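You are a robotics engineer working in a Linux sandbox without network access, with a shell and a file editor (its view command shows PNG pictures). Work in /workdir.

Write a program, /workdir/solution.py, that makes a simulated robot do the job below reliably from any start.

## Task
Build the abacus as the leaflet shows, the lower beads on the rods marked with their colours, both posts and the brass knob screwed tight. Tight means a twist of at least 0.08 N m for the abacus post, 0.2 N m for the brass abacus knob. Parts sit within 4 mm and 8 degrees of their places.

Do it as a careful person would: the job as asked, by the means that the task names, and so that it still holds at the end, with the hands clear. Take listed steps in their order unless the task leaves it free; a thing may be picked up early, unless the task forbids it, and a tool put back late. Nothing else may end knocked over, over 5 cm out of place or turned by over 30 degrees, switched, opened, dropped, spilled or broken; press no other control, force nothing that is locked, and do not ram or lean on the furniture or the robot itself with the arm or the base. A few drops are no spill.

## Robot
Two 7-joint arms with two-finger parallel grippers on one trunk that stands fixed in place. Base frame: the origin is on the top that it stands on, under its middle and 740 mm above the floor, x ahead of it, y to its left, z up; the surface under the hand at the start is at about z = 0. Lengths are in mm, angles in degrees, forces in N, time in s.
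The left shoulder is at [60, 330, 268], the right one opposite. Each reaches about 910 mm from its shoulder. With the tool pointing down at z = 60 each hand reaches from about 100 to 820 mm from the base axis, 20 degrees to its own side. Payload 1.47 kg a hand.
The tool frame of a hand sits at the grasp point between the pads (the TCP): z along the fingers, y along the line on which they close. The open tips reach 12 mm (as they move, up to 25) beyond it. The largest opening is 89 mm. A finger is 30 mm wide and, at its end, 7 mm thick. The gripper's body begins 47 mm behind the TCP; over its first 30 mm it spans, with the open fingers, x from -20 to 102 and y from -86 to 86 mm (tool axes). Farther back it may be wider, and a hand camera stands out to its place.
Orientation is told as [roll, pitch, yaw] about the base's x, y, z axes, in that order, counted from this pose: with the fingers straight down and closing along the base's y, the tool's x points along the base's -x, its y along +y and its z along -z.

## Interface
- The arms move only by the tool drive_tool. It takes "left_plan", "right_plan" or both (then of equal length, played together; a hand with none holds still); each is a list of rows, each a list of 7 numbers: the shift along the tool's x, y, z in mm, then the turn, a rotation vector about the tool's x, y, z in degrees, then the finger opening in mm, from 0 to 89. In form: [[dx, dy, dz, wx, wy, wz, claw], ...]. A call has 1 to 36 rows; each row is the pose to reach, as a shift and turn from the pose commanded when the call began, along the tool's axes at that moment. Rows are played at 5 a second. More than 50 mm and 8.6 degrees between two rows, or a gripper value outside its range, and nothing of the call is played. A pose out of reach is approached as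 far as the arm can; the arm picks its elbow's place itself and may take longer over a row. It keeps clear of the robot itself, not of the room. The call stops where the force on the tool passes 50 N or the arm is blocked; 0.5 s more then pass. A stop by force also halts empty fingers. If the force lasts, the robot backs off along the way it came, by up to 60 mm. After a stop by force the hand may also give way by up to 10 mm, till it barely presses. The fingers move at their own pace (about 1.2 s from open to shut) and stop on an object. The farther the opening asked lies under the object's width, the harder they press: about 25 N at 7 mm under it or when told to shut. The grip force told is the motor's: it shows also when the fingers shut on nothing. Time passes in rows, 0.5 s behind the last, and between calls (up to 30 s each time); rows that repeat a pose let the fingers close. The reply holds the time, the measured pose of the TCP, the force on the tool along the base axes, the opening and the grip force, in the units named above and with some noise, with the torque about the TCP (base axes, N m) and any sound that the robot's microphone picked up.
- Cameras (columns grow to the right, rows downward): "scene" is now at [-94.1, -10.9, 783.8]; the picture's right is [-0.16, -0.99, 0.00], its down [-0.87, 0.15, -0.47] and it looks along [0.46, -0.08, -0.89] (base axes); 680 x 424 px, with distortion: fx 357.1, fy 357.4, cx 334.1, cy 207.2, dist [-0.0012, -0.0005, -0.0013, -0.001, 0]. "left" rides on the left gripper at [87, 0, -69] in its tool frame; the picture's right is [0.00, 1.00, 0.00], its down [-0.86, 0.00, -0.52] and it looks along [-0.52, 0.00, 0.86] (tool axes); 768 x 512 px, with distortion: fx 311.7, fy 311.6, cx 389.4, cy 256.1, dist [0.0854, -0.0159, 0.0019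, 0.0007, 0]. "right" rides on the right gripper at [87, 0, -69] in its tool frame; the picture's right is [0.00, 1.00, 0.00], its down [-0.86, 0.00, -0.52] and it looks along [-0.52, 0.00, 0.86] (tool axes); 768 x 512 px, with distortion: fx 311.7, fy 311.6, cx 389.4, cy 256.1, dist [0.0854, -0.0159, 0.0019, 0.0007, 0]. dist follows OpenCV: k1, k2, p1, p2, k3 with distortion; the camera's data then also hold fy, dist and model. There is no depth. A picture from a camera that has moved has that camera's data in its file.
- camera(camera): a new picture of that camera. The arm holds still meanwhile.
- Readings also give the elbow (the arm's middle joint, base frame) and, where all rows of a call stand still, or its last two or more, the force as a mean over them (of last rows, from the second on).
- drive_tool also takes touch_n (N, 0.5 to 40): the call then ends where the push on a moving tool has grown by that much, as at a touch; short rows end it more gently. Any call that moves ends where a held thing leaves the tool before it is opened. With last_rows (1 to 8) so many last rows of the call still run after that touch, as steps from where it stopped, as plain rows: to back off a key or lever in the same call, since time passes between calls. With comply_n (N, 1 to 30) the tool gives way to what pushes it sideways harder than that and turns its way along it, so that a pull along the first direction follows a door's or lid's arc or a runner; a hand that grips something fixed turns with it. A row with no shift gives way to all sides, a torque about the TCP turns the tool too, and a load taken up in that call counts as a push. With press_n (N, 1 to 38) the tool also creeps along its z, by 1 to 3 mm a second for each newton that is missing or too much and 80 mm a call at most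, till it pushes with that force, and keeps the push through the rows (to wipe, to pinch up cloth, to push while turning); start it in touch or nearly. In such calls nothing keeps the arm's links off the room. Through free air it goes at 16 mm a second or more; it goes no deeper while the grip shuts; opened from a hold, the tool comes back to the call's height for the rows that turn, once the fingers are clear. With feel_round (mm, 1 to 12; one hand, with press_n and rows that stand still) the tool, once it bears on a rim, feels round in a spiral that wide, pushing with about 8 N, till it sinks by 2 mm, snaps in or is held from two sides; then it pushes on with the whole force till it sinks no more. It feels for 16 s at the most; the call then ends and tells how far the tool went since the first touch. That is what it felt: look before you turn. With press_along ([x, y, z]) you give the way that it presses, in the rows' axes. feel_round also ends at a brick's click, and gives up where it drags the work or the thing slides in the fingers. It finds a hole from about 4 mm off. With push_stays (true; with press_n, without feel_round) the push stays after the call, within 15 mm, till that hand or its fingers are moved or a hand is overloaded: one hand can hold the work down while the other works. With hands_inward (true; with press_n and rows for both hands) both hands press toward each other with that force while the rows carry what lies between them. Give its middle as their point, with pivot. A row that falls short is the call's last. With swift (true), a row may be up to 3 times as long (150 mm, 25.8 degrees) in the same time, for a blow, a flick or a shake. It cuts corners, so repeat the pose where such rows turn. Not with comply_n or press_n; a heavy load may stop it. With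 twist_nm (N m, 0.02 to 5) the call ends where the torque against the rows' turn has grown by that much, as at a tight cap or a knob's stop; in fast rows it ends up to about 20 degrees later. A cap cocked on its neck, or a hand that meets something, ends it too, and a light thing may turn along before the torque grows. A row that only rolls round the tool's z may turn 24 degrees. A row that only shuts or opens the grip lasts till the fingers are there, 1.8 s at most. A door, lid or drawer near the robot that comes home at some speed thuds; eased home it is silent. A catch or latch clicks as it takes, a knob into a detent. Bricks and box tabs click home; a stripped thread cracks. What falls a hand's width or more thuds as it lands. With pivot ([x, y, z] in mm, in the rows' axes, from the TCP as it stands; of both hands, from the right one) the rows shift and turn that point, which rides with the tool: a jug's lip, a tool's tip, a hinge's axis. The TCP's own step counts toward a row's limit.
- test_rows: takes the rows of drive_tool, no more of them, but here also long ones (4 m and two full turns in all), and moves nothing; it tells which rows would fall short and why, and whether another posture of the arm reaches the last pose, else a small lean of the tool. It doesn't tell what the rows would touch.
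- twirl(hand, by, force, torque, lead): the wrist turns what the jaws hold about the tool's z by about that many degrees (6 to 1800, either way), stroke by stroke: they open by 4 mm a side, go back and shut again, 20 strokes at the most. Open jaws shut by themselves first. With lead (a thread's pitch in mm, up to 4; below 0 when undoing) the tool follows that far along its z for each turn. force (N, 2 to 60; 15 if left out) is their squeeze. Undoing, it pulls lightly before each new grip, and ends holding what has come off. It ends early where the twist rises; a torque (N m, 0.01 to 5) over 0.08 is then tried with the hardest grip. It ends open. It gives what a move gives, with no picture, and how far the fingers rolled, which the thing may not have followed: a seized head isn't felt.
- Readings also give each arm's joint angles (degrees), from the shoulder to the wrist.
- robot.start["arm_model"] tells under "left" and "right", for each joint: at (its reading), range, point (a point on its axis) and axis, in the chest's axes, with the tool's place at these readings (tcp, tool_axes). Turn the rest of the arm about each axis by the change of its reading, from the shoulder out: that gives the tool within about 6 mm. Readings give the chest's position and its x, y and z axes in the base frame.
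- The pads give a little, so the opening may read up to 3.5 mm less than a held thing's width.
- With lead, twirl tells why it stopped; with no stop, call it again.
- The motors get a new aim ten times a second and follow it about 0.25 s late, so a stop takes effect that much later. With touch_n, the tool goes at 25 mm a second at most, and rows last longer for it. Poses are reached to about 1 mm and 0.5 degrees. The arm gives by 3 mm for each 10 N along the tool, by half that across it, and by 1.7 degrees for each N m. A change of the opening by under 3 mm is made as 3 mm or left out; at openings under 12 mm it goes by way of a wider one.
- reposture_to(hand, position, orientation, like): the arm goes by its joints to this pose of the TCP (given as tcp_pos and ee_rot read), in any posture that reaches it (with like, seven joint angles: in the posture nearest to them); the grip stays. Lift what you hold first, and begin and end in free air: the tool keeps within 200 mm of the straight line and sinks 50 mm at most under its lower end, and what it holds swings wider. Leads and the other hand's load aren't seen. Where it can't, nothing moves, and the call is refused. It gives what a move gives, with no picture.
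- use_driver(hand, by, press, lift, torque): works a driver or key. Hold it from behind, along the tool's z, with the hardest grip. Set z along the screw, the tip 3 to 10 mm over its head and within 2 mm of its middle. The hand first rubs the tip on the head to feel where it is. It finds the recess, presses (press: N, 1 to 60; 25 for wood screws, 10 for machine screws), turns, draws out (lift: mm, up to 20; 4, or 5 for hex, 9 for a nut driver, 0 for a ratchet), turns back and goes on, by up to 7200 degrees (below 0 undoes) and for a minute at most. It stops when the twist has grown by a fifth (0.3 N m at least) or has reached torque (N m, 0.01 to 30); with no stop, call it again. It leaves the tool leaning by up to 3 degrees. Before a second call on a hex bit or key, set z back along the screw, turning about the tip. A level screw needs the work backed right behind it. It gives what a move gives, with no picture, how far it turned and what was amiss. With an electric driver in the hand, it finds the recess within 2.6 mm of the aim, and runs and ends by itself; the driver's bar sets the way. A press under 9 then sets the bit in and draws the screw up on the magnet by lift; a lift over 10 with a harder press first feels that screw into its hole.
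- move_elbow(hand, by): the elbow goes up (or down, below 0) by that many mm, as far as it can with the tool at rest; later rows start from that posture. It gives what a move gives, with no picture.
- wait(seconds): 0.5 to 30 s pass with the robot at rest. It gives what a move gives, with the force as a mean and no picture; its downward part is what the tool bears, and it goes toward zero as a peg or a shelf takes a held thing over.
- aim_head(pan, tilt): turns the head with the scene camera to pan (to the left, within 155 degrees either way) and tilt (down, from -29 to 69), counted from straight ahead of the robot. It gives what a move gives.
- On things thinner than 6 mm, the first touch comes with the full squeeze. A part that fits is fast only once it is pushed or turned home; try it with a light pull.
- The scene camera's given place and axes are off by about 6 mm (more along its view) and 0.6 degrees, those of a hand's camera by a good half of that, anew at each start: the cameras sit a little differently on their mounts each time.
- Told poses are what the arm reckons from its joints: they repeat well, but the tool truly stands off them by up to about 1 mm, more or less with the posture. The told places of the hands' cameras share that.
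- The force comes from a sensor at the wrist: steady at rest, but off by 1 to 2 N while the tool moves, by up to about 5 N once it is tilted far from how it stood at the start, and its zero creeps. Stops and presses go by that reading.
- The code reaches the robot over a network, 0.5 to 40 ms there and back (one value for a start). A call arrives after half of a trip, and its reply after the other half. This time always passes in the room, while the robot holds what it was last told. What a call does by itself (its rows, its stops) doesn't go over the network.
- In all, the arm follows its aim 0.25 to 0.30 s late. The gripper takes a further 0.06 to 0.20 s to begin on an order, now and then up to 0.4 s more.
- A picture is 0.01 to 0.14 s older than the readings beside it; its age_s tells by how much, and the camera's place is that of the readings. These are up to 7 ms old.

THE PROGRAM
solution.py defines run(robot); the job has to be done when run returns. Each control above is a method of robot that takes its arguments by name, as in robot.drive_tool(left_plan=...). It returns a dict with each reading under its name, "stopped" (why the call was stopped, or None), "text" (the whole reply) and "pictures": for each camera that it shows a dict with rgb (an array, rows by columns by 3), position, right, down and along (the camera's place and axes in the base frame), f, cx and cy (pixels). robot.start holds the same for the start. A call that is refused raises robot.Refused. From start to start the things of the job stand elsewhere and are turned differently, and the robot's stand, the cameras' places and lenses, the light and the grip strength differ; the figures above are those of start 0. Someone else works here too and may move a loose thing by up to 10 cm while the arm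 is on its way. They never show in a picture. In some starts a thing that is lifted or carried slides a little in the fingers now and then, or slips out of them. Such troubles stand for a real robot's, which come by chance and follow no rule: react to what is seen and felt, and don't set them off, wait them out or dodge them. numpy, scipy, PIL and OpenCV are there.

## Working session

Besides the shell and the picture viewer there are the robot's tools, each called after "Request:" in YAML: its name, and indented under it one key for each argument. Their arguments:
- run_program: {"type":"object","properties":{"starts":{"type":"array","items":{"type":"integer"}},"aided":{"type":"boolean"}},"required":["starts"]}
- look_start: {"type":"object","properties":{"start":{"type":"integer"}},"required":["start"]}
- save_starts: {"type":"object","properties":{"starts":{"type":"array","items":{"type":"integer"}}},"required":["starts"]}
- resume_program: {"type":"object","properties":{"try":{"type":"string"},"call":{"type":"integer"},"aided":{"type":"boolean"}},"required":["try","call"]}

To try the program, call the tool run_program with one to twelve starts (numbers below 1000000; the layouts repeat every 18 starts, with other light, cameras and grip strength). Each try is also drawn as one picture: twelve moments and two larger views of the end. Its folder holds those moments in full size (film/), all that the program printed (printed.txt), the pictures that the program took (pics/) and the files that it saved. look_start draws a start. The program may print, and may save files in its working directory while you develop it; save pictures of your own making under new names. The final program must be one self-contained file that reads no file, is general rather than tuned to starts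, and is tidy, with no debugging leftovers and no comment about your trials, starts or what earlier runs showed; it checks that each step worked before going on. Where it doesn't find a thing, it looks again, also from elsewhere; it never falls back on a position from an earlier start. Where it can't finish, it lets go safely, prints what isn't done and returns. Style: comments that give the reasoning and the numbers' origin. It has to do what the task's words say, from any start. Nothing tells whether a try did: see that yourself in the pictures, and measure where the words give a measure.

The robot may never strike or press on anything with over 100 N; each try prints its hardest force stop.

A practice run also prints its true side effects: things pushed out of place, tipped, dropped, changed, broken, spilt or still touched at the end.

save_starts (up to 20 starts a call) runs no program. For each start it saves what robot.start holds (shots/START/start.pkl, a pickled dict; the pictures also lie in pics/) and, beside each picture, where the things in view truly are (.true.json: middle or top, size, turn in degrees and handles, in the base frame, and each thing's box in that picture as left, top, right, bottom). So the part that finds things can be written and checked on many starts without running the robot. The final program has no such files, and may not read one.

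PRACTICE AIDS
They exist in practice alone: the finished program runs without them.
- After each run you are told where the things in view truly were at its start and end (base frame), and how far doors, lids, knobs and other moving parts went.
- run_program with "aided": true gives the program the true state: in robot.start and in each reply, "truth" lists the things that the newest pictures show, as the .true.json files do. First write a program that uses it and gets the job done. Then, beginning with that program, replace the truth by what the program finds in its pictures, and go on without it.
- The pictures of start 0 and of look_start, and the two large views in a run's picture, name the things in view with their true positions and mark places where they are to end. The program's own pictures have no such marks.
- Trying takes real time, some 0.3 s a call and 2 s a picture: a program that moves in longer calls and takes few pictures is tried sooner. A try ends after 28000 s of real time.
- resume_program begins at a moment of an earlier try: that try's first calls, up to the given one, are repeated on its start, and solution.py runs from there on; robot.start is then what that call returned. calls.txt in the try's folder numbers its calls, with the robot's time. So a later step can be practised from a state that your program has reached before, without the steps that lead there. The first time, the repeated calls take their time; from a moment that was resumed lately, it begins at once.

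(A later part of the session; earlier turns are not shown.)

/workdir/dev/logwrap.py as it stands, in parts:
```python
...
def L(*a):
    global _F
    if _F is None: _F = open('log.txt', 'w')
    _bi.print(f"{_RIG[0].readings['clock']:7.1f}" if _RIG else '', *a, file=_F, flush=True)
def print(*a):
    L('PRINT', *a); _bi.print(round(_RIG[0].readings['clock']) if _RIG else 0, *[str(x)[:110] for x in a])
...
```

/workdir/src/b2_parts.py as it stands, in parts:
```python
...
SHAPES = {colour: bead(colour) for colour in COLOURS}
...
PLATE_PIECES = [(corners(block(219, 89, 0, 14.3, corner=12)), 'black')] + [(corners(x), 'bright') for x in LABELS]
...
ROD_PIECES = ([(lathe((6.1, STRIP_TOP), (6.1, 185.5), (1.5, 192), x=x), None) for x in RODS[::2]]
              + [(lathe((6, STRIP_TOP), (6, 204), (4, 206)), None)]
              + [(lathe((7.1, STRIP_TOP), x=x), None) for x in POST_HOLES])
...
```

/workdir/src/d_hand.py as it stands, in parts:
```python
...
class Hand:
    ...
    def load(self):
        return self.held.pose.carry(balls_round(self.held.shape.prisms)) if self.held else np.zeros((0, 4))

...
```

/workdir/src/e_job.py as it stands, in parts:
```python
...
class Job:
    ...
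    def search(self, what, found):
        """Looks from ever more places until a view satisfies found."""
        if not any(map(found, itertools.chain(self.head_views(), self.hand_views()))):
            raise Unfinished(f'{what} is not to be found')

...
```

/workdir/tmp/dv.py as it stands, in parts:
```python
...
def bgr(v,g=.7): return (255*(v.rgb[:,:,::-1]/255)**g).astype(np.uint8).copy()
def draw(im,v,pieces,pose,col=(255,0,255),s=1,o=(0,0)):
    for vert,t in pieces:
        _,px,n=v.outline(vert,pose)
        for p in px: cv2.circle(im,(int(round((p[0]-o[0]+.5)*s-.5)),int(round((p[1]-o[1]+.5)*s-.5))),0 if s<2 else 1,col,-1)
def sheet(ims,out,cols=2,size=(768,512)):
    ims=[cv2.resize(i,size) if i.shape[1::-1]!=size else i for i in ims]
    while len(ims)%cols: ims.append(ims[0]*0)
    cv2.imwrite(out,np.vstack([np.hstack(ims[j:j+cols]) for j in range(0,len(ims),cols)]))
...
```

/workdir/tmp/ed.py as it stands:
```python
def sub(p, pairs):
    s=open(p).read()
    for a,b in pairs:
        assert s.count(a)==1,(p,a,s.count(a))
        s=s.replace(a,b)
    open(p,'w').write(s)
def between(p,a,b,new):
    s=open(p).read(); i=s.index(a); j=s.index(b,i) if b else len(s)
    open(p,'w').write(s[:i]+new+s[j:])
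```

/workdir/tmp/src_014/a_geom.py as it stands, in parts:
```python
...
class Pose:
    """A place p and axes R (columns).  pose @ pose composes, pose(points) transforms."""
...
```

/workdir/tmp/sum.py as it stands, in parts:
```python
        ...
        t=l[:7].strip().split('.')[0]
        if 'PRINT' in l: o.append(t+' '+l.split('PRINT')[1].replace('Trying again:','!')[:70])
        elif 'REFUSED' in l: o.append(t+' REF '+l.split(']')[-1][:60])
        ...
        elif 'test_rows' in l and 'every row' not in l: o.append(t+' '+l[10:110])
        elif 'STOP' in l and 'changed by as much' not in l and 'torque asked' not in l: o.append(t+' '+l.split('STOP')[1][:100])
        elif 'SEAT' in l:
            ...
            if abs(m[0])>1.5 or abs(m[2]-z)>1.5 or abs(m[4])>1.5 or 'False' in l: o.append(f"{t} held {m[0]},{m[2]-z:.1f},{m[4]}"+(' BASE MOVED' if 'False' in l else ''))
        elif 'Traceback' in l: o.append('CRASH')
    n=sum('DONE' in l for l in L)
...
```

```bash
cd /workdir; python3 - <<'E'
exec(open('tmp/ed.py').read())
sub('tmp/sum.py',[("and 'torque asked' not in l:","and 'torque asked' not in l and 'torque grew' not in l:"),
("        elif 'Traceback' in l:","""        elif 'clinch:' in l: o.append(f"[{'+' if 'True' in l else 'X'}{tw} r{rolled:.0f}]"); rolled=0 if 'True' in l else rolled
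        elif 'is_seated: False' in l: o.append(t+' NOTSEATED')
        elif 'Traceback' in l:"""),
("        if 'PRINT' in l:","""        if 'twist ' in l and 'drive_' in l: tw=l.split('twist ')[1].strip()
        if 'fingers rolled' in l: rolled+=float(re.search(r"rolled': (-?[\\d.]+)",l)[1])
        if 'PRINT' in l:"""),("tries=0","rolled=0; tw=0")])
E
python3 tmp/sum.py 019 | cut -c1-900; grep -A24 -m1 "best_grip: green \[  7[78]" runs/019_start7/log.txt | cut -c1-210
```

```text
019_start0 done 20 t= 1254.8: [+0.14 r1275]; [+0.14 r1275]; 527 held 1.9,-2.9,1.0; 986 held 0.1,-4.8,-0.2; 1047  ! the rail part does not go on; [+0.29 r2001]; 1250  The abacus is built.
019_start2 done 20 t= 1297.3: [+0.14 r1276]; 218  stopped in row 5 (right hand): the held thing left the tool; the commanded pose is now the measured; 218  ! stopped in row 5 (right hand): the held thing left the tool; the co; 262 held -0.7,1.6,-0.4; [+0.14 r1276]; 387  ! the fingers missed the green part; 781 held -0.4,-4.4,-0.2; 799 REF  it found no way there; nothing moved; 1081  ! the rail part does not go on; [+0.29 r2020]; 1294  The abacus is built.
019_start4 done 20 t= 1256.1: [+0.14 r1280]; [+0.14 r1274]; 563 OFFLIKE; 995 held -0.5,4.3,-0.2 BASE MOVED; 1003 held -0.4,4.2,-0.2 BASE MOVED; 1011 held -0.4,4.1,-0.1 BASE MOVED; 1015 held -0.4,8.6,-0.1; 1026  ! the rail part does not go on; 1030 held -0.4,8.5,-0.1; [+0.27 r2017]; 1250  The abacus is built.
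019_start5 done 20 t= 1421.3: [+0.14 r1274]; [+0.14 r1274]; 589  stopped in row 7 (left hand): the held thing left the tool; the commanded pose is now the measured ; 589  ! stopped in row 7 (left hand): the held thing left the tool; the com; 1087 held -0.3,-0.2,0.1 BASE MOVED; 1095 held -0.1,1.3,0.3 BASE MOVED; 1106 held -0.1,1.4,0.3 BASE MOVED; 1114 held 0.1,4.2,0.6 BASE MOVED; 1114  ! the base keeps moving; 1124 held 0.1,6.9,0.4 BASE MOVED; 1133 held 0.1,7.0,0.4 BASE MOVED; 1138 held 0.1,7.0,0.4 BASE MOVED; 1140 held 0.1,7.0,0.3; 1158  ! no clear way for the right arm; [+0.29 r2023]; 1416  The abacus is built.
019_start7 done 5 t=  818.9: [+0.14 r1276]; [+0.14 r1276]; 494  ! no grip on a green part; 535  ! no grip on a green part; 574  ! no grip on a green part; 614  ! no grip on a green part; 654  ! no grip on a green part; 693  ! no grip on a green part; 733  ! no grip on a green part; 773  ! no grip on a green part; 812  ! no grip on a green part; 812  Stopped: the green part defies every attempt. Not mounted: green, yel
019_start8 done 13 t=  967.0: [+0.14 r1275]; [+0.14 r1275]; 889 REF  it found no way there; nothing moved; 932 OFFLIKE; 937 OFFLIKE; 942 OFFLIKE; 962  Stopped: a blue part within reach is not to be found. Not mounted: bl
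019_start9 done 20 t= 1209.0: [+0.14 r1275]; [+0.14 r1275]; 890 held -0.1,-6.2,-0.1; [+0.29 r2018]; 1205  The abacus is built.
019_start12 done 14 t=  953.5: [+0.14 r1276]; [+0.14 r1276]; 548 OFFLIKE; 918 OFFLIKE; 923 OFFLIKE; 927 OFFLIKE; 937 OFFLIKE; 942 OFFLIKE; 947 OFFLIKE; 948  Stopped: a beam part within reach is not to be found. Not mounted: be
019_start13 done 20 t= 1286.4: [+0.14 r1275]; [+0.14 r1275]; 391 REF  it found no way there; nothing moved; 391 REF  it found no way there; nothing moved; 391 REF  it found no way there; nothing moved; 391 REF  it found no way there; nothing moved; 392 REF  it found no way there; nothing moved; 392 REF  it found no way there; nothing moved; 394 REF  it found no way there; nothing moved; 394  ! it found no way there; nothing moved; 394 REF  it found no way there; nothing moved; 417 OFFLIKE; [+0.29 r2011]; 1282  The abacus is built.
019_start14 done 20 t= 1129.1: [+0.14 r1275]; [+0.14 r1275]; 630  stopped in row 4 (right hand): the held thing left the tool; the commanded pose is now the measured; 630  ! stopped in row 4 (right hand): the held thing left the tool; the co; 731  ! the blue part does not go on; 733 held 5.0,-0.6,-0.2; [+0.27 r2011]; 1125  The abacus is built.
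019_start15 done 20 t= 1182.0: [+0.14 r1321]; [+0.14 r1275]; [+0.27 r2007]; 1178  The abacus is built.
019_start17 done 20 t= 1291.7: [+0.14 r1280]; [+0.14 r1274]; 512 held 0.8,-2.9,0.1; 831  ! the beam part does not go on; 1044  ! the rail part does not go on; [+0.29 r2017]; 1287  The abacus is built.
  453.6 best_grip: green [  77.6 -136.9    0. ][0. 0. 0.] ev 0.9 left cost 21 len 240.0 [  77.6 -136.9   26.5][   0.    0. -135.] (0.0s)
  453.6 best_grip: green [  77.6 -136.9    0. ][0. 0. 0.] ev 0.9 left cost 21 len 240.0 [  77.6 -136.9   26.5][   0.    0. -135.] (0.0s)
  456.6   repost  r [327.9, -330.3, 1081.4] [179.5, 65.3, -0.4] g44.5 F[0.4, 0.9, -0.2] q[-1, -9, 0, 34, 1, 41, -1]    
  457.5   drive_  l [317.4, 330.0, 547.3] [0.1, -0.3, -180.0] g50.4 F[0.0, 0.1, -0.2] q[2, -25, -1, 85, 0, 120, 1]    
  460.9   repost  l [76.9, -137.1, 265.7] [0.1, 0.0, -135.2] g50.4 F[0.0, 0.2, -0.1] q[80, -2, 8, 113, 0, 69, 133]    
  461.9   PIC 35 left pick
  461.9 observe: 1 shown of 15 (0.1s)
  461.9 best_grip: green [  78.  -141.8    0. ][0. 0. 0.] ev 1.7 left cost 21 len 240.0 [  78.  -141.8   26.5][   0.    0. -135.] (0.0s)
  462.9   drive_  l [77.3, -137.1, 266.5] [0.1, -0.1, -135.3] g50.4 F[-0.1, 0.0, 0.0] q[80, -2, 8, 113, 0, 69, 132]    
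  463.6   drive_  l [78.2, -137.2, 243.6] [-0.1, 0.1, -134.8] g50.4 F[-0.2, -0.1, -0.8] q[80, -1, 8, 115, 0, 66, 133]    
  464.6   PIC 36 left pick
  464.6 observe: 1 shown of 15 (0.1s)
  464.6 best_grip: green [  78.4 -141.6    0. ][0. 0. 0.] ev 2.5 left cost 20 len 240.0 [  78.4 -141.6   26.5][   0.    0. -135.] (0.0s)
  465.6   drive_  l [78.2, -137.2, 243.7] [0.0, 0.1, -134.8] g50.4 F[0.0, 0.0, -0.3] q[80, -1, 8, 115, 0, 66, 133]    
  466.4   drive_  l [78.2, -137.2, 243.7] [0.0, 0.1, -134.8] g50.4 F[0.1, 0.0, -0.2] q[80, -1, 8, 115, 0, 66, 133]    
  467.4   PIC 37 left pick
  467.4 observe: 1 shown of 15 (0.1s)
  467.4 best_grip: green [  78.4 -141.7    0. ][0. 0. 0.] ev 3.4 left cost 20 len 240.0 [  78.4 -141.7   26.5][   0.    0. -135.] (0.0s)
  468.4   drive_  l [78.2, -137.2, 243.7] [0.0, 0.1, -134.8] g50.4 F[0.0, 0.2, -0.3] q[80, -1, 8, 115, 0, 66, 133]    
  469.1   drive_  l [78.2, -137.2, 243.7] [0.0, 0.1, -134.8] g50.4 F[-0.1, 0.2, -0.1] q[80, -1, 8, 115, 0, 66, 133]    
  470.1   PIC 38 left pick
  470.1 observe: 1 shown of 15 (0.1s)
  470.1 best_grip: green [  78.4 -141.7    0. ][0. 0. 0.] ev 4.2 left cost 20 len 240.0 [  78.4 -141.7   26.5][   0.    0. -135.] (0.0s)
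  471.1   drive_  l [78.2, -137.2, 243.7] [0.0, 0.1, -134.8] g50.4 F[0.0, 0.0, -0.3] q[80, -1, 8, 115, 0, 66, 133]    
  471.8   drive_  l [78.2, -137.2, 243.7] [0.0, 0.1, -134.8] g50.4 F[-0.1, 0.2, -0.1] q[80, -1, 8, 115, 0, 66, 133]    
```

```bash
cd /workdir; cat tmp/t20.py; grep "survey:" runs/019_start8/log.txt | cut -c1-700; grep "best_grip\|PIC\|observe" runs/019_start8/log.txt | tail -42 | cut -c1-150;  grep "survey:\|find_room" runs/019_start12/log.txt | cut -c1-700; python3 -c "
import pickle;L=pickle.load(open('tmp/layouts.pk','rb'));print(L[12][-6:])"
```

```text
exec(open('tmp/dv.py').read())
run=sys.argv[1]; ims=[]
for n in sys.argv[2:]:
    v=load(f'runs/{run}/p{int(n):03d}.pkl'); d=v.d; im=bgr(v)
    try: nx=pickle.load(open(f'runs/{run}/p{int(n)+1:03d}.pkl','rb'))
    except: nx=d
    if d['held']:
        h=nx['held'] or d['held']
        draw(im,v,SHAPES[h[0]].lines,v.tool@Pose(*h[1]),(0,255,0))
    if nx['base']: draw(im,v,PLATE_PIECES+ROD_PIECES,Pose(*nx['base']))
    for k,p,e,ev in nx['loose']: draw(im,v,SHAPES[k].lines,Pose(*p),(255,255,0))
    cv2.putText(im,f"{n} {d['by']}",(5,20),0,.7,(255,255,255),2); ims.append(im)
sheet(ims,'tmp/o.png')
   30.1 survey: [('beam', 471, 67, 3.4), ('yellow', 120, 58, 1.8), ('blue', 320, 16, 3.0), ('post', 623, 30, 0.3), ('knob', 408, -364, 2.9), ('blue', 275, -51, 3.3), ('rail', 383, -527, 2.7), ('blue', 247, -111, 3.4), ('green', 358, -54, 3.1), ('yellow', 255, -374, 3.3), ('red', 340, -175, 4.1), ('blue', 235, -255, 2.4), ('green', 297, -306, 3.2), ('yellow', 523, -586, 1.3), ('post', 514, -532, 0.7), ('post', 515, -471, 0.6), ('red', 530, -48, 2.9), ('red', 538, -159, 4.0), ('beam', 588, -305, 0.4), ('green', 548, -233, 3.4), ('green', 206, -461, 2.6), ('yellow', 179, -392, 1.5)] (5.4s)
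  879.9 best_grip: None (0.0s)
  884.4   PIC 88 right hand_views
  884.4 observe: 3 shown of 8 (0.5s)
  884.4 best_grip: None (0.0s)
  889.1   PIC 89 right hand_views
  889.1 observe: 5 shown of 8 (0.5s)
  889.1 best_grip: None (0.0s)
  897.7   PIC 90 left hand_views
  897.7 observe: 0 shown of 8 (0.1s)
  902.0   PIC 91 left hand_views
  902.0 observe: 4 shown of 8 (0.5s)
  902.0 best_grip: None (0.0s)
  906.7   PIC 92 left hand_views
  906.7 observe: 7 shown of 11 (0.5s)
  906.7 best_grip: None (0.0s)
  914.8   PIC 93 right hand_views
  914.8 observe: 2 shown of 10 (0.3s)
  914.8 best_grip: None (0.0s)
  919.3   PIC 94 right hand_views
  919.3 observe: 5 shown of 9 (0.4s)
  919.3 best_grip: None (0.0s)
  923.9   PIC 95 right hand_views
  923.9 observe: 5 shown of 10 (0.4s)
  923.9 best_grip: None (0.0s)
  933.9   PIC 96 left hand_views
  933.9 observe: 5 shown of 10 (0.5s)
  933.9 best_grip: None (0.0s)
  938.5   PIC 97 left hand_views
  938.5 observe: 3 shown of 10 (0.4s)
  938.5 best_grip: None (0.0s)
  943.1   PIC 98 left hand_views
  943.1 observe: 3 shown of 10 (0.6s)
  943.1 best_grip: None (0.0s)
  952.8   PIC 99 right hand_views
  952.8 observe: 6 shown of 11 (0.6s)
  952.8 best_grip: None (0.0s)
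  957.6   PIC 100 right hand_views
  957.6 observe: 6 shown of 11 (0.7s)
  957.6 best_grip: None (0.0s)
  962.5   PIC 101 right hand_views
  962.5 observe: 2 shown of 11 (0.4s)
  962.5 best_grip: None (0.0s)
   12.0 find_room: True [340.9 -81.1   0. ][ 0.   0.  -0.1] [583.3 -25.    0. ][0. 0. 0.] (0.1s)
   51.9 survey: [('blue', 171, 164, 2.5), ('green', 178, 263, 2.1), ('blue', 327, 49, 7.5), ('red', 265, 309, 2.9), ('green', 355, 202, 5.6), ('red', 341, 292, 3.8), ('blue', 429, 114, 5.3), ('beam', 485, 11, 6.6), ('yellow', 545, 166, 5.0), ('knob', 247, -46, 3.4), ('green', 408, -403, 5.5), ('blue', 317, -309, 5.9), ('red', 448, -236, 5.9), ('yellow', 296, -154, 6.7), ('yellow', 219, -173, 4.8), ('rail', 599, -374, 0.6), ('green', 536, -139, 5.6), ('post', 521, -369, 1.4), ('post', 521, -309, 1.0), ('yellow', 206, -427, 2.8), ('post', -33, -57, 0.4)] (9.9s)
[('blue', 316.0, -310.0, 63.0), ('blue', 170.0, 164.0, 172.0), ('blue', 327.0, 49.0, 21.0), ('red', 447.0, -237.0, 169.0), ('red', 341.0, 292.0, 41.0), ('red', 265.0, 309.0, 98.0)]
```

```bash
cd /workdir; python3 - <<'E'
import pickle,glob,numpy as np
for run,kind,p0 in (('019_start8','blue',(233,-255)),('019_start12','beam',(485,11))):
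    last=None
    for f in sorted(glob.glob(f'runs/{run}/p*.pkl')):
        d=pickle.load(open(f,'rb'))
        s=[(k,np.round(p[0][:2]).tolist(),round(float(np.degrees(np.arctan2(p[1][1,0],p[1][0,0])))),round(float(e),1)) for k,p,e,ev in d['loose'] if np.hypot(*(p[0][:2]-p0))<60 or (kind=='beam' and k in('beam','rail'))]
        t=str([(a,b) for a,b,c,e in s])
        if t!=last: print(f[-8:],d['by'],d['read']['clock'],s)
        last=t
E
grep "best_grip" runs/019_start12/log.txt | tail -32 | head -14 | cut -c1-170
```

```text
p001.pkl head_views 9.6 []
p007.pkl pick 39.7 [('blue', [235.0, -255.0], 0, 2.3)]
p022.pkl pick 356.9 [('blue', [234.0, -255.0], 0, 1.7)]
p051.pkl pick 591.0 [('blue', [235.0, -255.0], 0, 1.9)]
p052.pkl put_down 602.6 [('blue', [235.0, -256.0], 0, 1.9)]
p073.pkl pick 778.7 [('blue', [234.0, -254.0], 0, 1.7)]
p074.pkl measure 790.5 [('blue', [235.0, -254.0], 0, 1.8)]
p078.pkl head_views 826.8 []
p080.pkl pick 838.8 [('blue', [225.0, -264.0], 0, 15.1)]
p081.pkl pick 844.0 [('blue', [235.0, -252.0], 0, 7.1)]
p082.pkl head_views 853.3 []
p001.pkl head_views 9.5 []
p011.pkl pick 65.8 [('beam', [485.0, 11.0], 88, 2.0), ('rail', [599.0, -374.0], 63, 16.6)]
p012.pkl sight 67.5 [('beam', [485.0, 11.0], 88, 2.0), ('rail', [612.0, -386.0], 63, 1.7)]
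p017.pkl sight 210.8 [('beam', [485.0, 11.0], 88, 2.0), ('rail', [613.0, -384.0], 63, 1.8)]
p022.pkl pick 355.3 [('beam', [484.0, 12.0], 88, 2.0), ('rail', [613.0, -384.0], 63, 1.8)]
p034.pkl pick 430.1 [('beam', [485.0, 11.0], 88, 1.7), ('rail', [613.0, -384.0], 63, 1.8)]
p053.pkl pick 593.8 [('beam', [484.0, 12.0], 88, 1.6), ('rail', [613.0, -384.0], 63, 1.8)]
p098.pkl hand_views 905.4 [('beam', [484.0, 12.0], 88, 1.9), ('rail', [612.0, -386.0], 63, 2.2)]
p101.pkl hand_views 924.1 [('beam', [484.0, 10.0], 87, 2.3), ('rail', [612.0, -386.0], 63, 2.1)]
p104.pkl hand_views 943.6 [('beam', [485.0, 12.0], 88, 2.3), ('rail', [612.0, -386.0], 63, 2.1)]
p105.pkl hand_views 948.3 [('beam', [484.0, 12.0], 88, 2.0), ('rail', [612.0, -386.0], 63, 2.1)]
  711.5 best_grip: blue [327.2  49.4   0. ][0. 0. 0.] ev 14.1 right cost 3 len 240.0 [327.2  49.4  26.5][  0.   0. -30.] (0.5s)
  715.6 best_grip: blue [326.7  49.7   0. ][0. 0. 0.] ev 14.9 right cost 2 len 240.0 [326.7  49.7  26.5][  0.   0. -60.] (0.5s)
  719.4 best_grip: blue [327.   49.6   0. ][0. 0. 0.] ev 15.7 right cost 2 len 240.0 [327.   49.6  26.5][  0.   0. -75.] (0.5s)
  740.3 best_grip: blue [ 317.2 -310.8    0. ][0. 0. 0.] ev 17.0 right cost 4 len 240.0 [ 317.2 -310.8   26.5][   0.    0. -135.] (0.3s)
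  744.8 best_grip: blue [ 316.9 -309.5    0. ][0. 0. 0.] ev 18.0 right cost 5 len 240.0 [ 316.9 -309.5   26.5][  0.   0. 180.] (0.3s)
  748.7 best_grip: blue [ 317.3 -309.5    0. ][0. 0. 0.] ev 18.7 right cost 2 len 240.0 [ 317.3 -309.5   26.5][  0.   0. 180.] (0.3s)
  769.6 best_grip: blue [429.4 114.6   0. ][0. 0. 0.] ev 14.8 right cost 4 len 240.0 [429.4 114.6  26.5][  0.   0. -60.] (0.2s)
  773.7 best_grip: blue [429.5 114.4   0. ][0. 0. 0.] ev 15.7 right cost 3 len 240.0 [429.5 114.4  26.5][  0.   0. -30.] (0.2s)
  777.5 best_grip: blue [429.2 114.3   0. ][0. 0. 0.] ev 16.6 right cost 1 len 240.0 [429.2 114.3  26.5][  0.   0. -45.] (0.2s)
  799.7 best_grip: blue [170.8 165.1   0. ][0. 0. 0.] ev 9.2 right cost 4 len 240.0 [170.8 165.1  26.5][ 0.  0. 15.] (0.1s)
  804.8 best_grip: blue [170.2 165.4   0. ][0. 0. 0.] ev 10.0 right cost 3 len 240.0 [170.2 165.4  26.5][ 0.  0. 15.] (0.1s)
  808.6 best_grip: blue [169.9 164.7   0. ][0. 0. 0.] ev 10.9 right cost 2 len 240.0 [169.9 164.7  26.5][ 0.  0. 15.] (0.1s)
  832.1 best_grip: None (0.1s)
  839.6 best_grip: None (0.1s)
```

```bash
cd /workdir; grep -A70 "PIC 74 " runs/019_start8/log.txt | grep "PIC\|best_grip\|observe\|repos" | cut -c1-190 | head -30; python3 tmp/t20.py 019_start8 76 77 80 81
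```

```text
  790.5   PIC 74 right measure
  801.5   PIC 75 right is_seated
  801.5 best_grip: blue [ 234.9 -254.4    0. ][0. 0. 0.] ev 7.8 left cost 6 len 240.0 [ 234.9 -254.4   26.5][  0.   0. 135.] (0.8s)
  804.3   repost  r [574.7, -277.1, 696.5] [-54.0, 23.9, 112.3] g44.9 F[1.0, -0.8, -0.3] q[5, -14, 1, 82, 0, 54, 61]    
  806.3   repost  r [327.8, -329.8, 1081.5] [179.8, 65.5, -0.2] g44.9 F[2.1, -1.9, 0.0] q[2, -9, -1, 33, -2, 41, 0]    
  809.5   repost  l [551.5, -39.1, 705.6] [19.9, 55.2, 167.4] g49.5 F[0.2, 0.7, -0.2] q[36, 8, 1, 55, -1, 59, 14]    
  811.8   repost  l [236.7, -254.0, 267.4] [-0.1, 0.1, 135.1] g49.5 F[-0.2, 0.2, 0.6] q[72, 28, 1, 73, -1, 79, 29]    
  812.8   PIC 76 left pick
  812.8 observe: 2 shown of 9 (0.1s)
  812.8 best_grip: blue [ 234.9 -254.4    0. ][0. 0. 0.] ev 8.5 left cost 3 len 240.0 [ 234.9 -254.4   26.5][  0.   0. 105.] (0.8s)
  817.8   PIC 77 left pick
  817.8 observe: 1 shown of 9 (0.1s)
  817.8 best_grip: None (0.0s)
  822.0   repost  l [317.4, 330.3, 547.4] [0.1, 0.1, 179.8] g49.5 F[-0.4, 0.5, 0.6] q[0, -25, 0, 85, 0, 120, 0]    
  824.3   repost  r [317.1, -330.0, 547.0] [0.0, -0.1, 179.9] g44.9 F[-0.1, 0.0, 0.0] q[0, -25, 0, 85, 0, 120, 0]    
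  826.8   PIC 78 scene head_views
  826.8 observe: 1 shown of 8 (0.3s)
  826.8 best_grip: None (0.0s)
  829.7   PIC 79 scene head_views
  829.7 observe: 6 shown of 9 (0.5s)
  829.7 best_grip: blue [ 224.8 -263.6    0. ][0. 0. 0.] ev 0.8 left cost 6 len 240.0 [ 224.8 -263.6   26.5][  0.   0. 135.] (0.7s)
  829.7 best_grip: blue [ 224.8 -263.6    0. ][0. 0. 0.] ev 0.8 left cost 6 len 240.0 [ 224.8 -263.6   26.5][  0.   0. 135.] (0.7s)
  834.0   repost  r [327.6, -330.0, 1081.2] [-179.7, 64.9, 0.5] g44.9 F[2.0, -2.0, 0.1] q[-1, -11, 0, 36, 1, 39, 0]    
  837.8   repost  l [225.1, -263.3, 266.4] [0.0, -0.2, 134.9] g49.5 F[-0.1, 0.5, 0.6] q[73, 29, 2, 71, -1, 80, 30]    
  838.8   PIC 80 left pick
  838.8 observe: 2 shown of 9 (0.1s)
  838.8 best_grip: blue [ 235.1 -252.     0. ][0. 0. 0.] ev 1.5 left cost 3 len 240.0 [ 235.1 -252.    26.5][  0.   0. 105.] (0.7s)
  844.0   PIC 81 left pick
  844.0 observe: 1 shown of 9 (0.1s)
  844.0 best_grip: None (0.0s)
```

View /workdir/tmp/o.png

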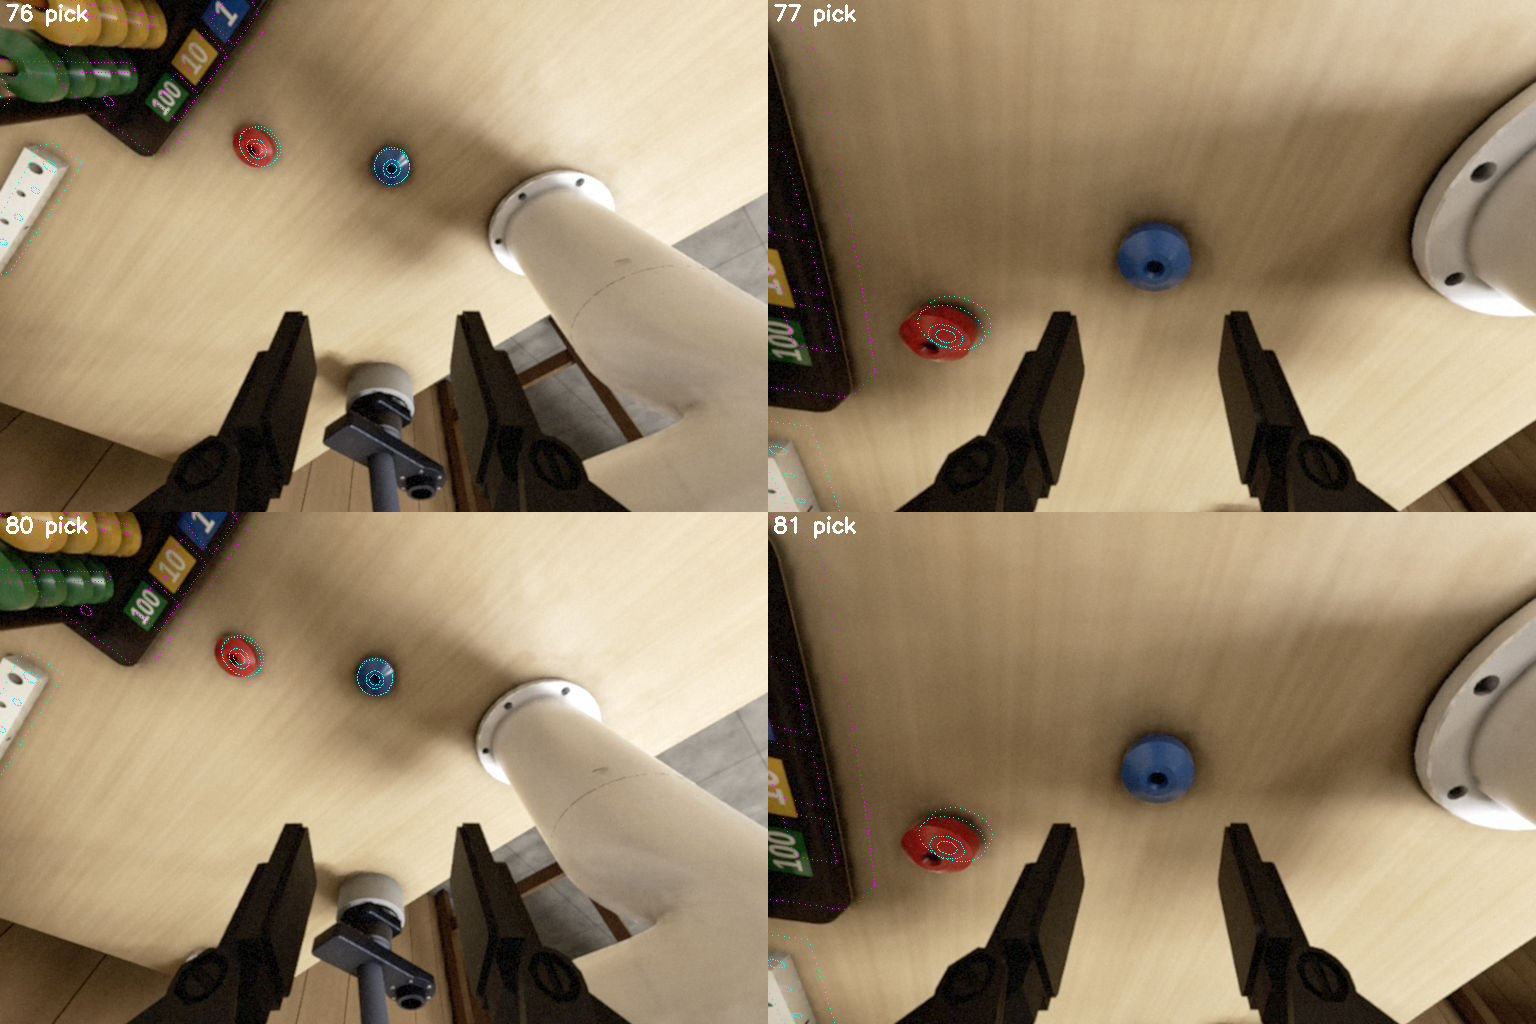

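```bash
cd /workdir; awk '$1>975 && $1<1046' runs/019_start4/log.txt | grep -v "fit_base\|observe" | cut -c1-175 | head -60; awk '$1>1080 && $1<1160' runs/019_start5/log.txt | grep "PIC\|fit_base\|measure\|find_base" | cut -c1-120 | head -24
```

```text
  975.4   drive_  r [379.8, -381.8, 266.4] [-0.1, 0.0, -98.6] g44.4 F[0.3, 0.6, 0.3] q[-8, -30, -1, 138, 0, 72, -90]    
  976.8   drive_  r [379.1, -381.7, 86.8] [-0.1, 0.0, -98.1] g44.4 F[0.2, 0.4, -0.2] q[-7, -13, -2, 157, -1, 36, -90]    
  977.8   PIC 99 right pick
  977.8 best_grip: rail [ 380.3 -381.9    0. ][ 0.   0.  81.9] ev 9.4 right cost 1 len 240.0 [ 380.3 -381.9   26.5][  0.    0.  -98.1] (0.0s)
  977.8   test_rows every row is in reach
  981.2   drive_* r [380.4, -381.6, 26.1] [0.1, 0.0, -98.1] g44.4 F[-0.2, 0.6, 0.3] q[-7, -1, -2, 159, 0, 22, -91]    
  982.6   drive_  r [380.4, -381.6, 26.1] [0.1, 0.0, -98.1] g29.9 F[-0.1, 0.4, 0.5] q[-7, -1, -2, 159, 0, 22, -91]    
  984.5   drive_  r [381.0, -381.7, 267.5] [0.2, 0.0, -98.2] g29.9 F[0.2, 0.3, 0.2] q[-8, -30, -1, 138, -1, 72, -90]    
  987.7   repost  r [301.8, -29.3, 268.5] [0.0, 0.0, -163.5] g29.9 F[0.0, 0.4, -0.2] q[41, -18, 9, 128, 3, 70, 32]    
  988.7   PIC 100 right measure
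  988.7 find_base: False [ 328.3 -120.7    0. ][   0.     0.  -163.8] (0.2s)
  991.7   repost  l [317.1, 329.8, 547.5] [0.2, -0.1, -179.8] g45.2 F[-1.1, -0.2, 0.0] q[0, -25, 0, 85, 0, 120, 0]    
  993.5   repost  r [317.8, -330.1, 547.4] [0.2, -0.1, 180.0] g29.9 F[0.3, 1.0, -0.4] q[0, -25, 0, 85, 0, 120, 0]    
  994.9   aim_he  r [317.9, -329.8, 547.2] [0.1, -0.1, -180.0] g29.9 F[0.2, 0.6, -0.4] q[0, -25, 0, 85, 0, 120, 0]    
  995.9   PIC 101 scene head_views
  995.9 find_base: True [ 331.4 -124.     0. ][   0.     0.  -163.7] (0.0s)
  995.9 measure: False held [-0.5  0.  30.8][-0.  -0.2 -0. ] (0.7s)
  998.5   drive_  r [304.8, -32.0, 273.4] [0.1, 0.3, -163.7] g29.9 F[0.2, 0.5, -0.3] q[11, -22, 35, 127, 13, 72, 23]    
  999.5   PIC 102 right measure
  999.5 find_base: False [ 331.4 -124.     0. ][   0.     0.  -163.7] (0.1s)
 1001.9   repost  r [317.4, -330.1, 547.6] [-0.2, -0.1, 179.9] g29.9 F[0.0, 0.5, -0.4] q[0, -25, 0, 85, 0, 120, 0]    
 1002.9   aim_he  r [317.4, -329.9, 547.3] [-0.2, -0.1, 180.0] g29.9 F[0.1, 0.7, -0.4] q[0, -25, 0, 85, 0, 120, 0]    
 1003.9   PIC 103 scene head_views
 1003.9 find_base: True [ 331.2 -124.1    0. ][   0.     0.  -163.8] (0.0s)
 1003.9 measure: False held [-0.4  0.1 30.7][-0.  -0.2 -0. ] (0.7s)
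 1006.3   drive_  r [305.0, -33.5, 272.3] [0.4, 0.3, -163.8] g29.9 F[0.4, 0.6, -0.5] q[10, -22, 35, 127, 13, 72, 23]    
 1007.3   PIC 104 right measure
 1007.3 find_base: False [ 331.2 -124.1    0. ][   0.     0.  -163.8] (0.1s)
 1009.6   repost  r [317.7, -330.0, 546.9] [0.1, 0.2, -180.0] g29.9 F[0.2, 0.7, -0.4] q[-1, -25, 0, 85, 0, 120, 0]    
 1010.6   aim_he  r [317.9, -329.9, 547.2] [0.1, 0.2, -179.9] g29.9 F[0.2, 0.6, -0.1] q[-1, -25, 0, 85, 0, 120, 0]    
 1011.6   PIC 105 scene head_views
 1011.6 find_base: True [ 331.3 -124.1    0. ][   0.     0.  -163.7] (0.0s)
 1011.6 measure: False held [-0.4  0.1 30.6][ 0.  -0.1 -0. ] (0.7s)
 1014.9   drive_  r [304.7, -32.6, 274.6] [0.0, 0.2, -163.8] g29.9 F[0.1, 0.5, -0.2] q[10, -23, 35, 127, 13, 72, 22]    
 1015.9   PIC 106 right measure
 1015.9 find_base: True [ 328.6 -120.7    0. ][   0.     0.  -163.1] (0.0s)
 1015.9 measure: True held [-0.4  0.1 35.1][ 0.  -0.1 -0. ] (0.5s)
 1018.4   drive_  r [328.8, -120.0, 266.8] [-0.1, -0.2, -163.2] g29.9 F[0.2, 0.7, -0.4] q[8, -29, 25, 135, 13, 72, 10]    
 1019.1   drive_  r [328.9, -120.1, 255.1] [-0.1, 0.1, -162.7] g29.9 F[0.2, 0.7, -0.2] q[8, -29, 25, 137, 13, 70, 9]    
 1020.3   drive_* r [328.8, -120.4, 249.7] [-0.1, 0.0, -162.8] g29.9 F[0.4, 0.7, -0.2] q[9, -29, 25, 138, 13, 69, 9]    
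 1021.2   drive_* r [329.0, -121.2, 247.1] [-0.1, 0.0, -162.8] g29.9 F[0.2, 0.6, 0.0] q[9, -29, 25, 138, 13, 69, 9]    
 1022.2   drive_* r [329.2, -120.8, 244.4] [-0.1, 0.0, -162.8] g29.9 F[0.3, 0.5, -0.2] q[9, -29, 25, 139, 13, 68, 9]    
 1024.5   drive_* r [329.3, -120.0, 228.7] [-0.1, 0.0, -162.8] g29.9 F[-0.4, 0.1, 1.1] q[9, -28, 26, 141, 13, 65, 9]  STOP stopped in row 9 (right hand): the force on the tool
 1025.3   drive_  r [329.4, -119.9, 230.6] [-0.1, -0.1, -162.8] g29.9 F[-1.4, 0.2, -0.3] q[9, -28, 26, 140, 13, 66, 9]    
 1026.0   drive_  r [329.6, -120.0, 243.4] [-0.1, 0.1, -162.8] g29.9 F[0.1, 1.0, -0.2] q[9, -29, 25, 139, 13, 68, 9]    
 1026.0 PRINT Trying again: the rail part does not go on
 1027.2   drive_  r [329.2, -120.4, 273.1] [-0.1, 0.1, -162.8] g29.9 F[0.2, 0.5, -0.4] q[9, -30, 24, 135, 12, 73, 9]    
 1029.2   drive_  r [302.1, -31.1, 278.1] [0.0, 0.0, -163.3] g29.9 F[0.2, 0.7, 0.0] q[11, -22, 34, 127, 13, 73, 23]    
 1030.2   PIC 107 right measure
 1030.2 find_base: True [ 328.5 -120.8    0. ][   0.    0. -163.] (0.1s)
 1030.2 measure: True held [-0.4  0.1 35. ][ 0.  -0.1 -0. ] (0.5s)
 1032.7   drive_  r [328.7, -119.8, 266.6] [0.0, 0.0, -163.2] g29.9 F[0.0, 0.6, -0.1] q[9, -29, 24, 136, 12, 72, 10]    
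 1033.5   drive_  r [328.2, -120.4, 255.1] [0.0, 0.2, -162.8] g29.9 F[0.1, 0.5, 0.2] q[10, -29, 24, 137, 12, 70, 10]    
 1034.7   drive_* r [329.0, -120.1, 250.1] [0.0, 0.2, -162.8] g29.9 F[0.0, 0.7, 0.2] q[10, -29, 24, 138, 12, 69, 10]    
 1035.6   drive_* r [329.6, -121.1, 247.6] [0.0, 0.3, -162.8] g29.9 F[0.2, 0.5, 0.1] q[9, -29, 24, 138, 12, 68, 9]    
 1036.6   drive_* r [328.6, -120.4, 243.3] [0.0, 0.3, -162.8] g29.9 F[0.4, 0.6, -0.3] q[10, -29, 25, 139, 12, 68, 10]    
 1040.0   drive_* r [329.4, -121.0, 214.7] [0.0, 0.2, -162.9] g29.9 F[0.0, 0.3, 1.3] q[10, -27, 26, 143, 13, 63, 10]  STOP stopped in row 13 (right hand): the force on the too
 1040.0 insert: rail at [ -0.4   0.5 179.7][0.  0.1 0.1] (0.0s)
 1041.2   drive_  r [328.5, -121.3, 214.5] [0.0, 0.2, -162.9] g39.6 F[0.0, 0.5, 0.7] q[10, -28, 26, 143, 13, 63, 10]    
 1042.3   drive_  r [328.7, -121.1, 277.9] [0.0, 0.3, -162.9] g39.6 F[0.3, 0.8, 0.7] q[10, -30, 23, 134, 12, 74, 10]    
 1087.3   PIC 111 scene head_views
 1087.3 fit_base: 0.88 (0.0s)
 1087.3 find_base: True [302.4 -95.2   0. ][  0.    0.  -91.3] (0.0s)
 1087.3 measure: False held [-0.3 -0.2 26.3][ 0.   0.1 -0. ] (0.6s)
 1091.3   PIC 112 right measure
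 1091.3 fit_base: 0.17 (0.0s)
 1091.3 find_base: False [302.4 -95.2   0. ][  0.    0.  -91.3] (0.1s)
 1095.8   PIC 113 scene head_views
 1095.8 fit_base: 0.86 (0.0s)
 1095.8 find_base: True [302.3 -95.6   0. ][  0.    0.  -91.4] (0.0s)
 1095.8 measure: False held [-0.1 -0.2 27.8][ 0.   0.3 -0. ] (0.6s)
 1100.7   PIC 114 right measure
 1100.7 fit_base: 0.18 (0.0s)
 1100.7 find_base: False [302.3 -95.6   0. ][  0.    0.  -91.4] (0.1s)
 1106.0   PIC 115 scene head_views
 1106.0 fit_base: 0.87 (0.0s)
 1106.0 find_base: True [302.3 -95.7   0. ][  0.    0.  -91.4] (0.0s)
 1106.0 measure: False held [-0.1 -0.2 27.9][-0.   0.3 -0. ] (0.6s)
 1110.0   PIC 116 right measure
 1110.0 fit_base: 0.16 (0.0s)
 1110.0 find_base: False [302.3 -95.7   0. ][  0.    0.  -91.4] (0.1s)
 1114.5   PIC 117 scene head_views
 1114.5 fit_base: 0.86 (0.0s)
 1114.5 find_base: True [302.4 -95.7   0. ][  0.    0.  -91.4] (0.0s)
```

```bash
cd /workdir; cat > tmp/t20.py <<'E'
exec(open('tmp/dv.py').read())
ims=[]
for a in sys.argv[1:]:
    run,n=a.split(':'); n=int(n); r,k=run.split('/')
    v=load(f'runs/{r}_start{k}/p{n:03d}.pkl'); d=v.d; im=bgr(v)
    try: nx=pickle.load(open(f'runs/{r}_start{k}/p{n+1:03d}.pkl','rb'))
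    except: nx=d
    if d['held']:
        h=nx['held'] or d['held']
        draw(im,v,SHAPES[h[0]].lines,v.tool@Pose(*h[1]),(0,255,0))
    if nx['base']: draw(im,v,PLATE_PIECES+ROD_PIECES,Pose(*nx['base']))
    for k,p,e,ev in nx['loose']: draw(im,v,SHAPES[k].lines,Pose(*p),(255,255,0))
    cv2.putText(im,f"{a} {d['by']}",(5,20),0,.7,(255,255,255),2); ims.append(im)
sheet(ims,'tmp/o.png')
E
for k in 0 2 17; do grep -B22 "does not go on" runs/019_start$k/log.txt | grep "PIC\|find_base\|measure:\|STOP\|PRINT" | cut -c1-150;  grep -A22 "does not go on" runs/019_start$k/log.txt | grep "PIC\|find_base\|measure:\|insert" | head -8| cut -c1-150; done; python3 tmp/t20.py 019/4:100 019/4:106 019/5:112 019/5:110
```

```text
 1029.1   PIC 104 right pick
 1039.3   PIC 105 right measure
 1039.3 find_base: True [379.8 -98.7   0. ][  0.    0.  -89.4] (0.0s)
 1039.3 measure: True held [-0.1 -0.1 26.3][ 0.   0.1 -0. ] (0.5s)
 1046.2   drive_* r [380.5, -98.6, 231.9] [0.3, 0.2, -88.9] g30.0 F[0.3, 0.6, -0.8] q[29, -15, 7, 132, 2, 63, -57]  STOP stopped in row 4 (right hand)
 1047.8 PRINT Trying again: the rail part does not go on
 1051.1   PIC 106 right measure
 1051.1 find_base: True [379.8 -98.7   0. ][  0.    0.  -89.4] (0.0s)
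 1051.1 measure: True held [-0.1 -0.2 26.5][ 0.  -0.1 -0. ] (0.5s)
 1059.9 insert: rail at [  0.1  -0.  180.2][ 0.1 -0.1 -0.1] (0.0s)
 1063.3   PIC 107 right is_seated
 1063.3 find_base: False [379.8 -98.7   0. ][  0.    0.  -89.4] (0.2s)
 1060.7   PIC 115 right pick
 1072.4   PIC 116 right measure
 1072.4 find_base: True [ 413.5 -140.4    0. ][ 0.   0.  96.7] (0.0s)
 1072.4 measure: True held [-0.7  0.  26.3][-0.  0. -0.] (0.4s)
 1080.4   drive_* r [413.6, -139.3, 220.4] [0.0, -0.2, -83.2] g29.9 F[-0.8, -0.4, 1.3] q[4, -13, 23, 131, 6, 61, -73]  STOP stopped in row 9 (right ha
 1081.9 PRINT Trying again: the rail part does not go on
 1085.4   PIC 117 right measure
 1085.4 find_base: True [ 413.2 -140.4    0. ][ 0.   0.  96.6] (0.1s)
 1085.4 measure: True held [-0.7  0.  26.3][-0.  0. -0.] (0.5s)
 1094.2 insert: rail at [  0.1   0.3 180.2][  0.3   0.1 179.7] (0.0s)
 1097.5   PIC 118 right is_seated
 1097.5 find_base: True [ 413.  -140.4    0. ][ 0.   0.  96.9] (0.0s)
  813.0   PIC 76 left pick
  823.5   PIC 77 left measure
  823.5 find_base: True [422.  152.8   0. ][  0.    0.  -84.2] (0.0s)
  823.5 measure: True held [ 0.2 -0.  27. ][ 0.   0.1 -0. ] (0.4s)
  830.2   drive_* l [422.4, 152.7, 220.9] [-0.1, -0.3, -84.2] g26.1 F[-0.7, 1.1, 0.5] q[23, -12, 3, 131, 1, 61, 121]  STOP stopped in row 6 (left hand
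  831.7 PRINT Trying again: the beam part does not go on
 1024.1   PIC 105 left pick
 1035.7   PIC 106 left measure
 1035.7 find_base: True [422.2 152.6   0. ][  0.    0.  -84.2] (0.0s)
 1035.7 measure: True held [-0.9 -0.  26.7][-0.   0.2  0. ] (0.4s)
 1043.4   drive_* l [422.3, 153.1, 220.9] [0.2, 0.1, -84.5] g30.0 F[-0.9, 1.0, 0.3] q[23, -12, 3, 131, 0, 61, 121]  STOP stopped in row 9 (left hand):
 1044.9 PRINT Trying again: the rail part does not go on
  835.1   PIC 78 left measure
  835.1 find_base: True [421.7 152.6   0. ][  0.    0.  -84.2] (0.0s)
  835.1 measure: True held [ 0.2 -0.  27. ][ 0.   0.1 -0. ] (0.4s)
  844.0 insert: beam at [  0.3  -0.2 143.5][-0.1 -0.2 -0.4] (0.0s)
  847.4   PIC 79 left is_seated
  847.4 find_base: True [421.7 152.9   0. ][  0.    0.  -83.9] (0.0s)
 1048.5   PIC 107 left measure
 1048.5 find_base: True [421.8 153.    0. ][  0.    0.  -84.3] (0.0s)
```

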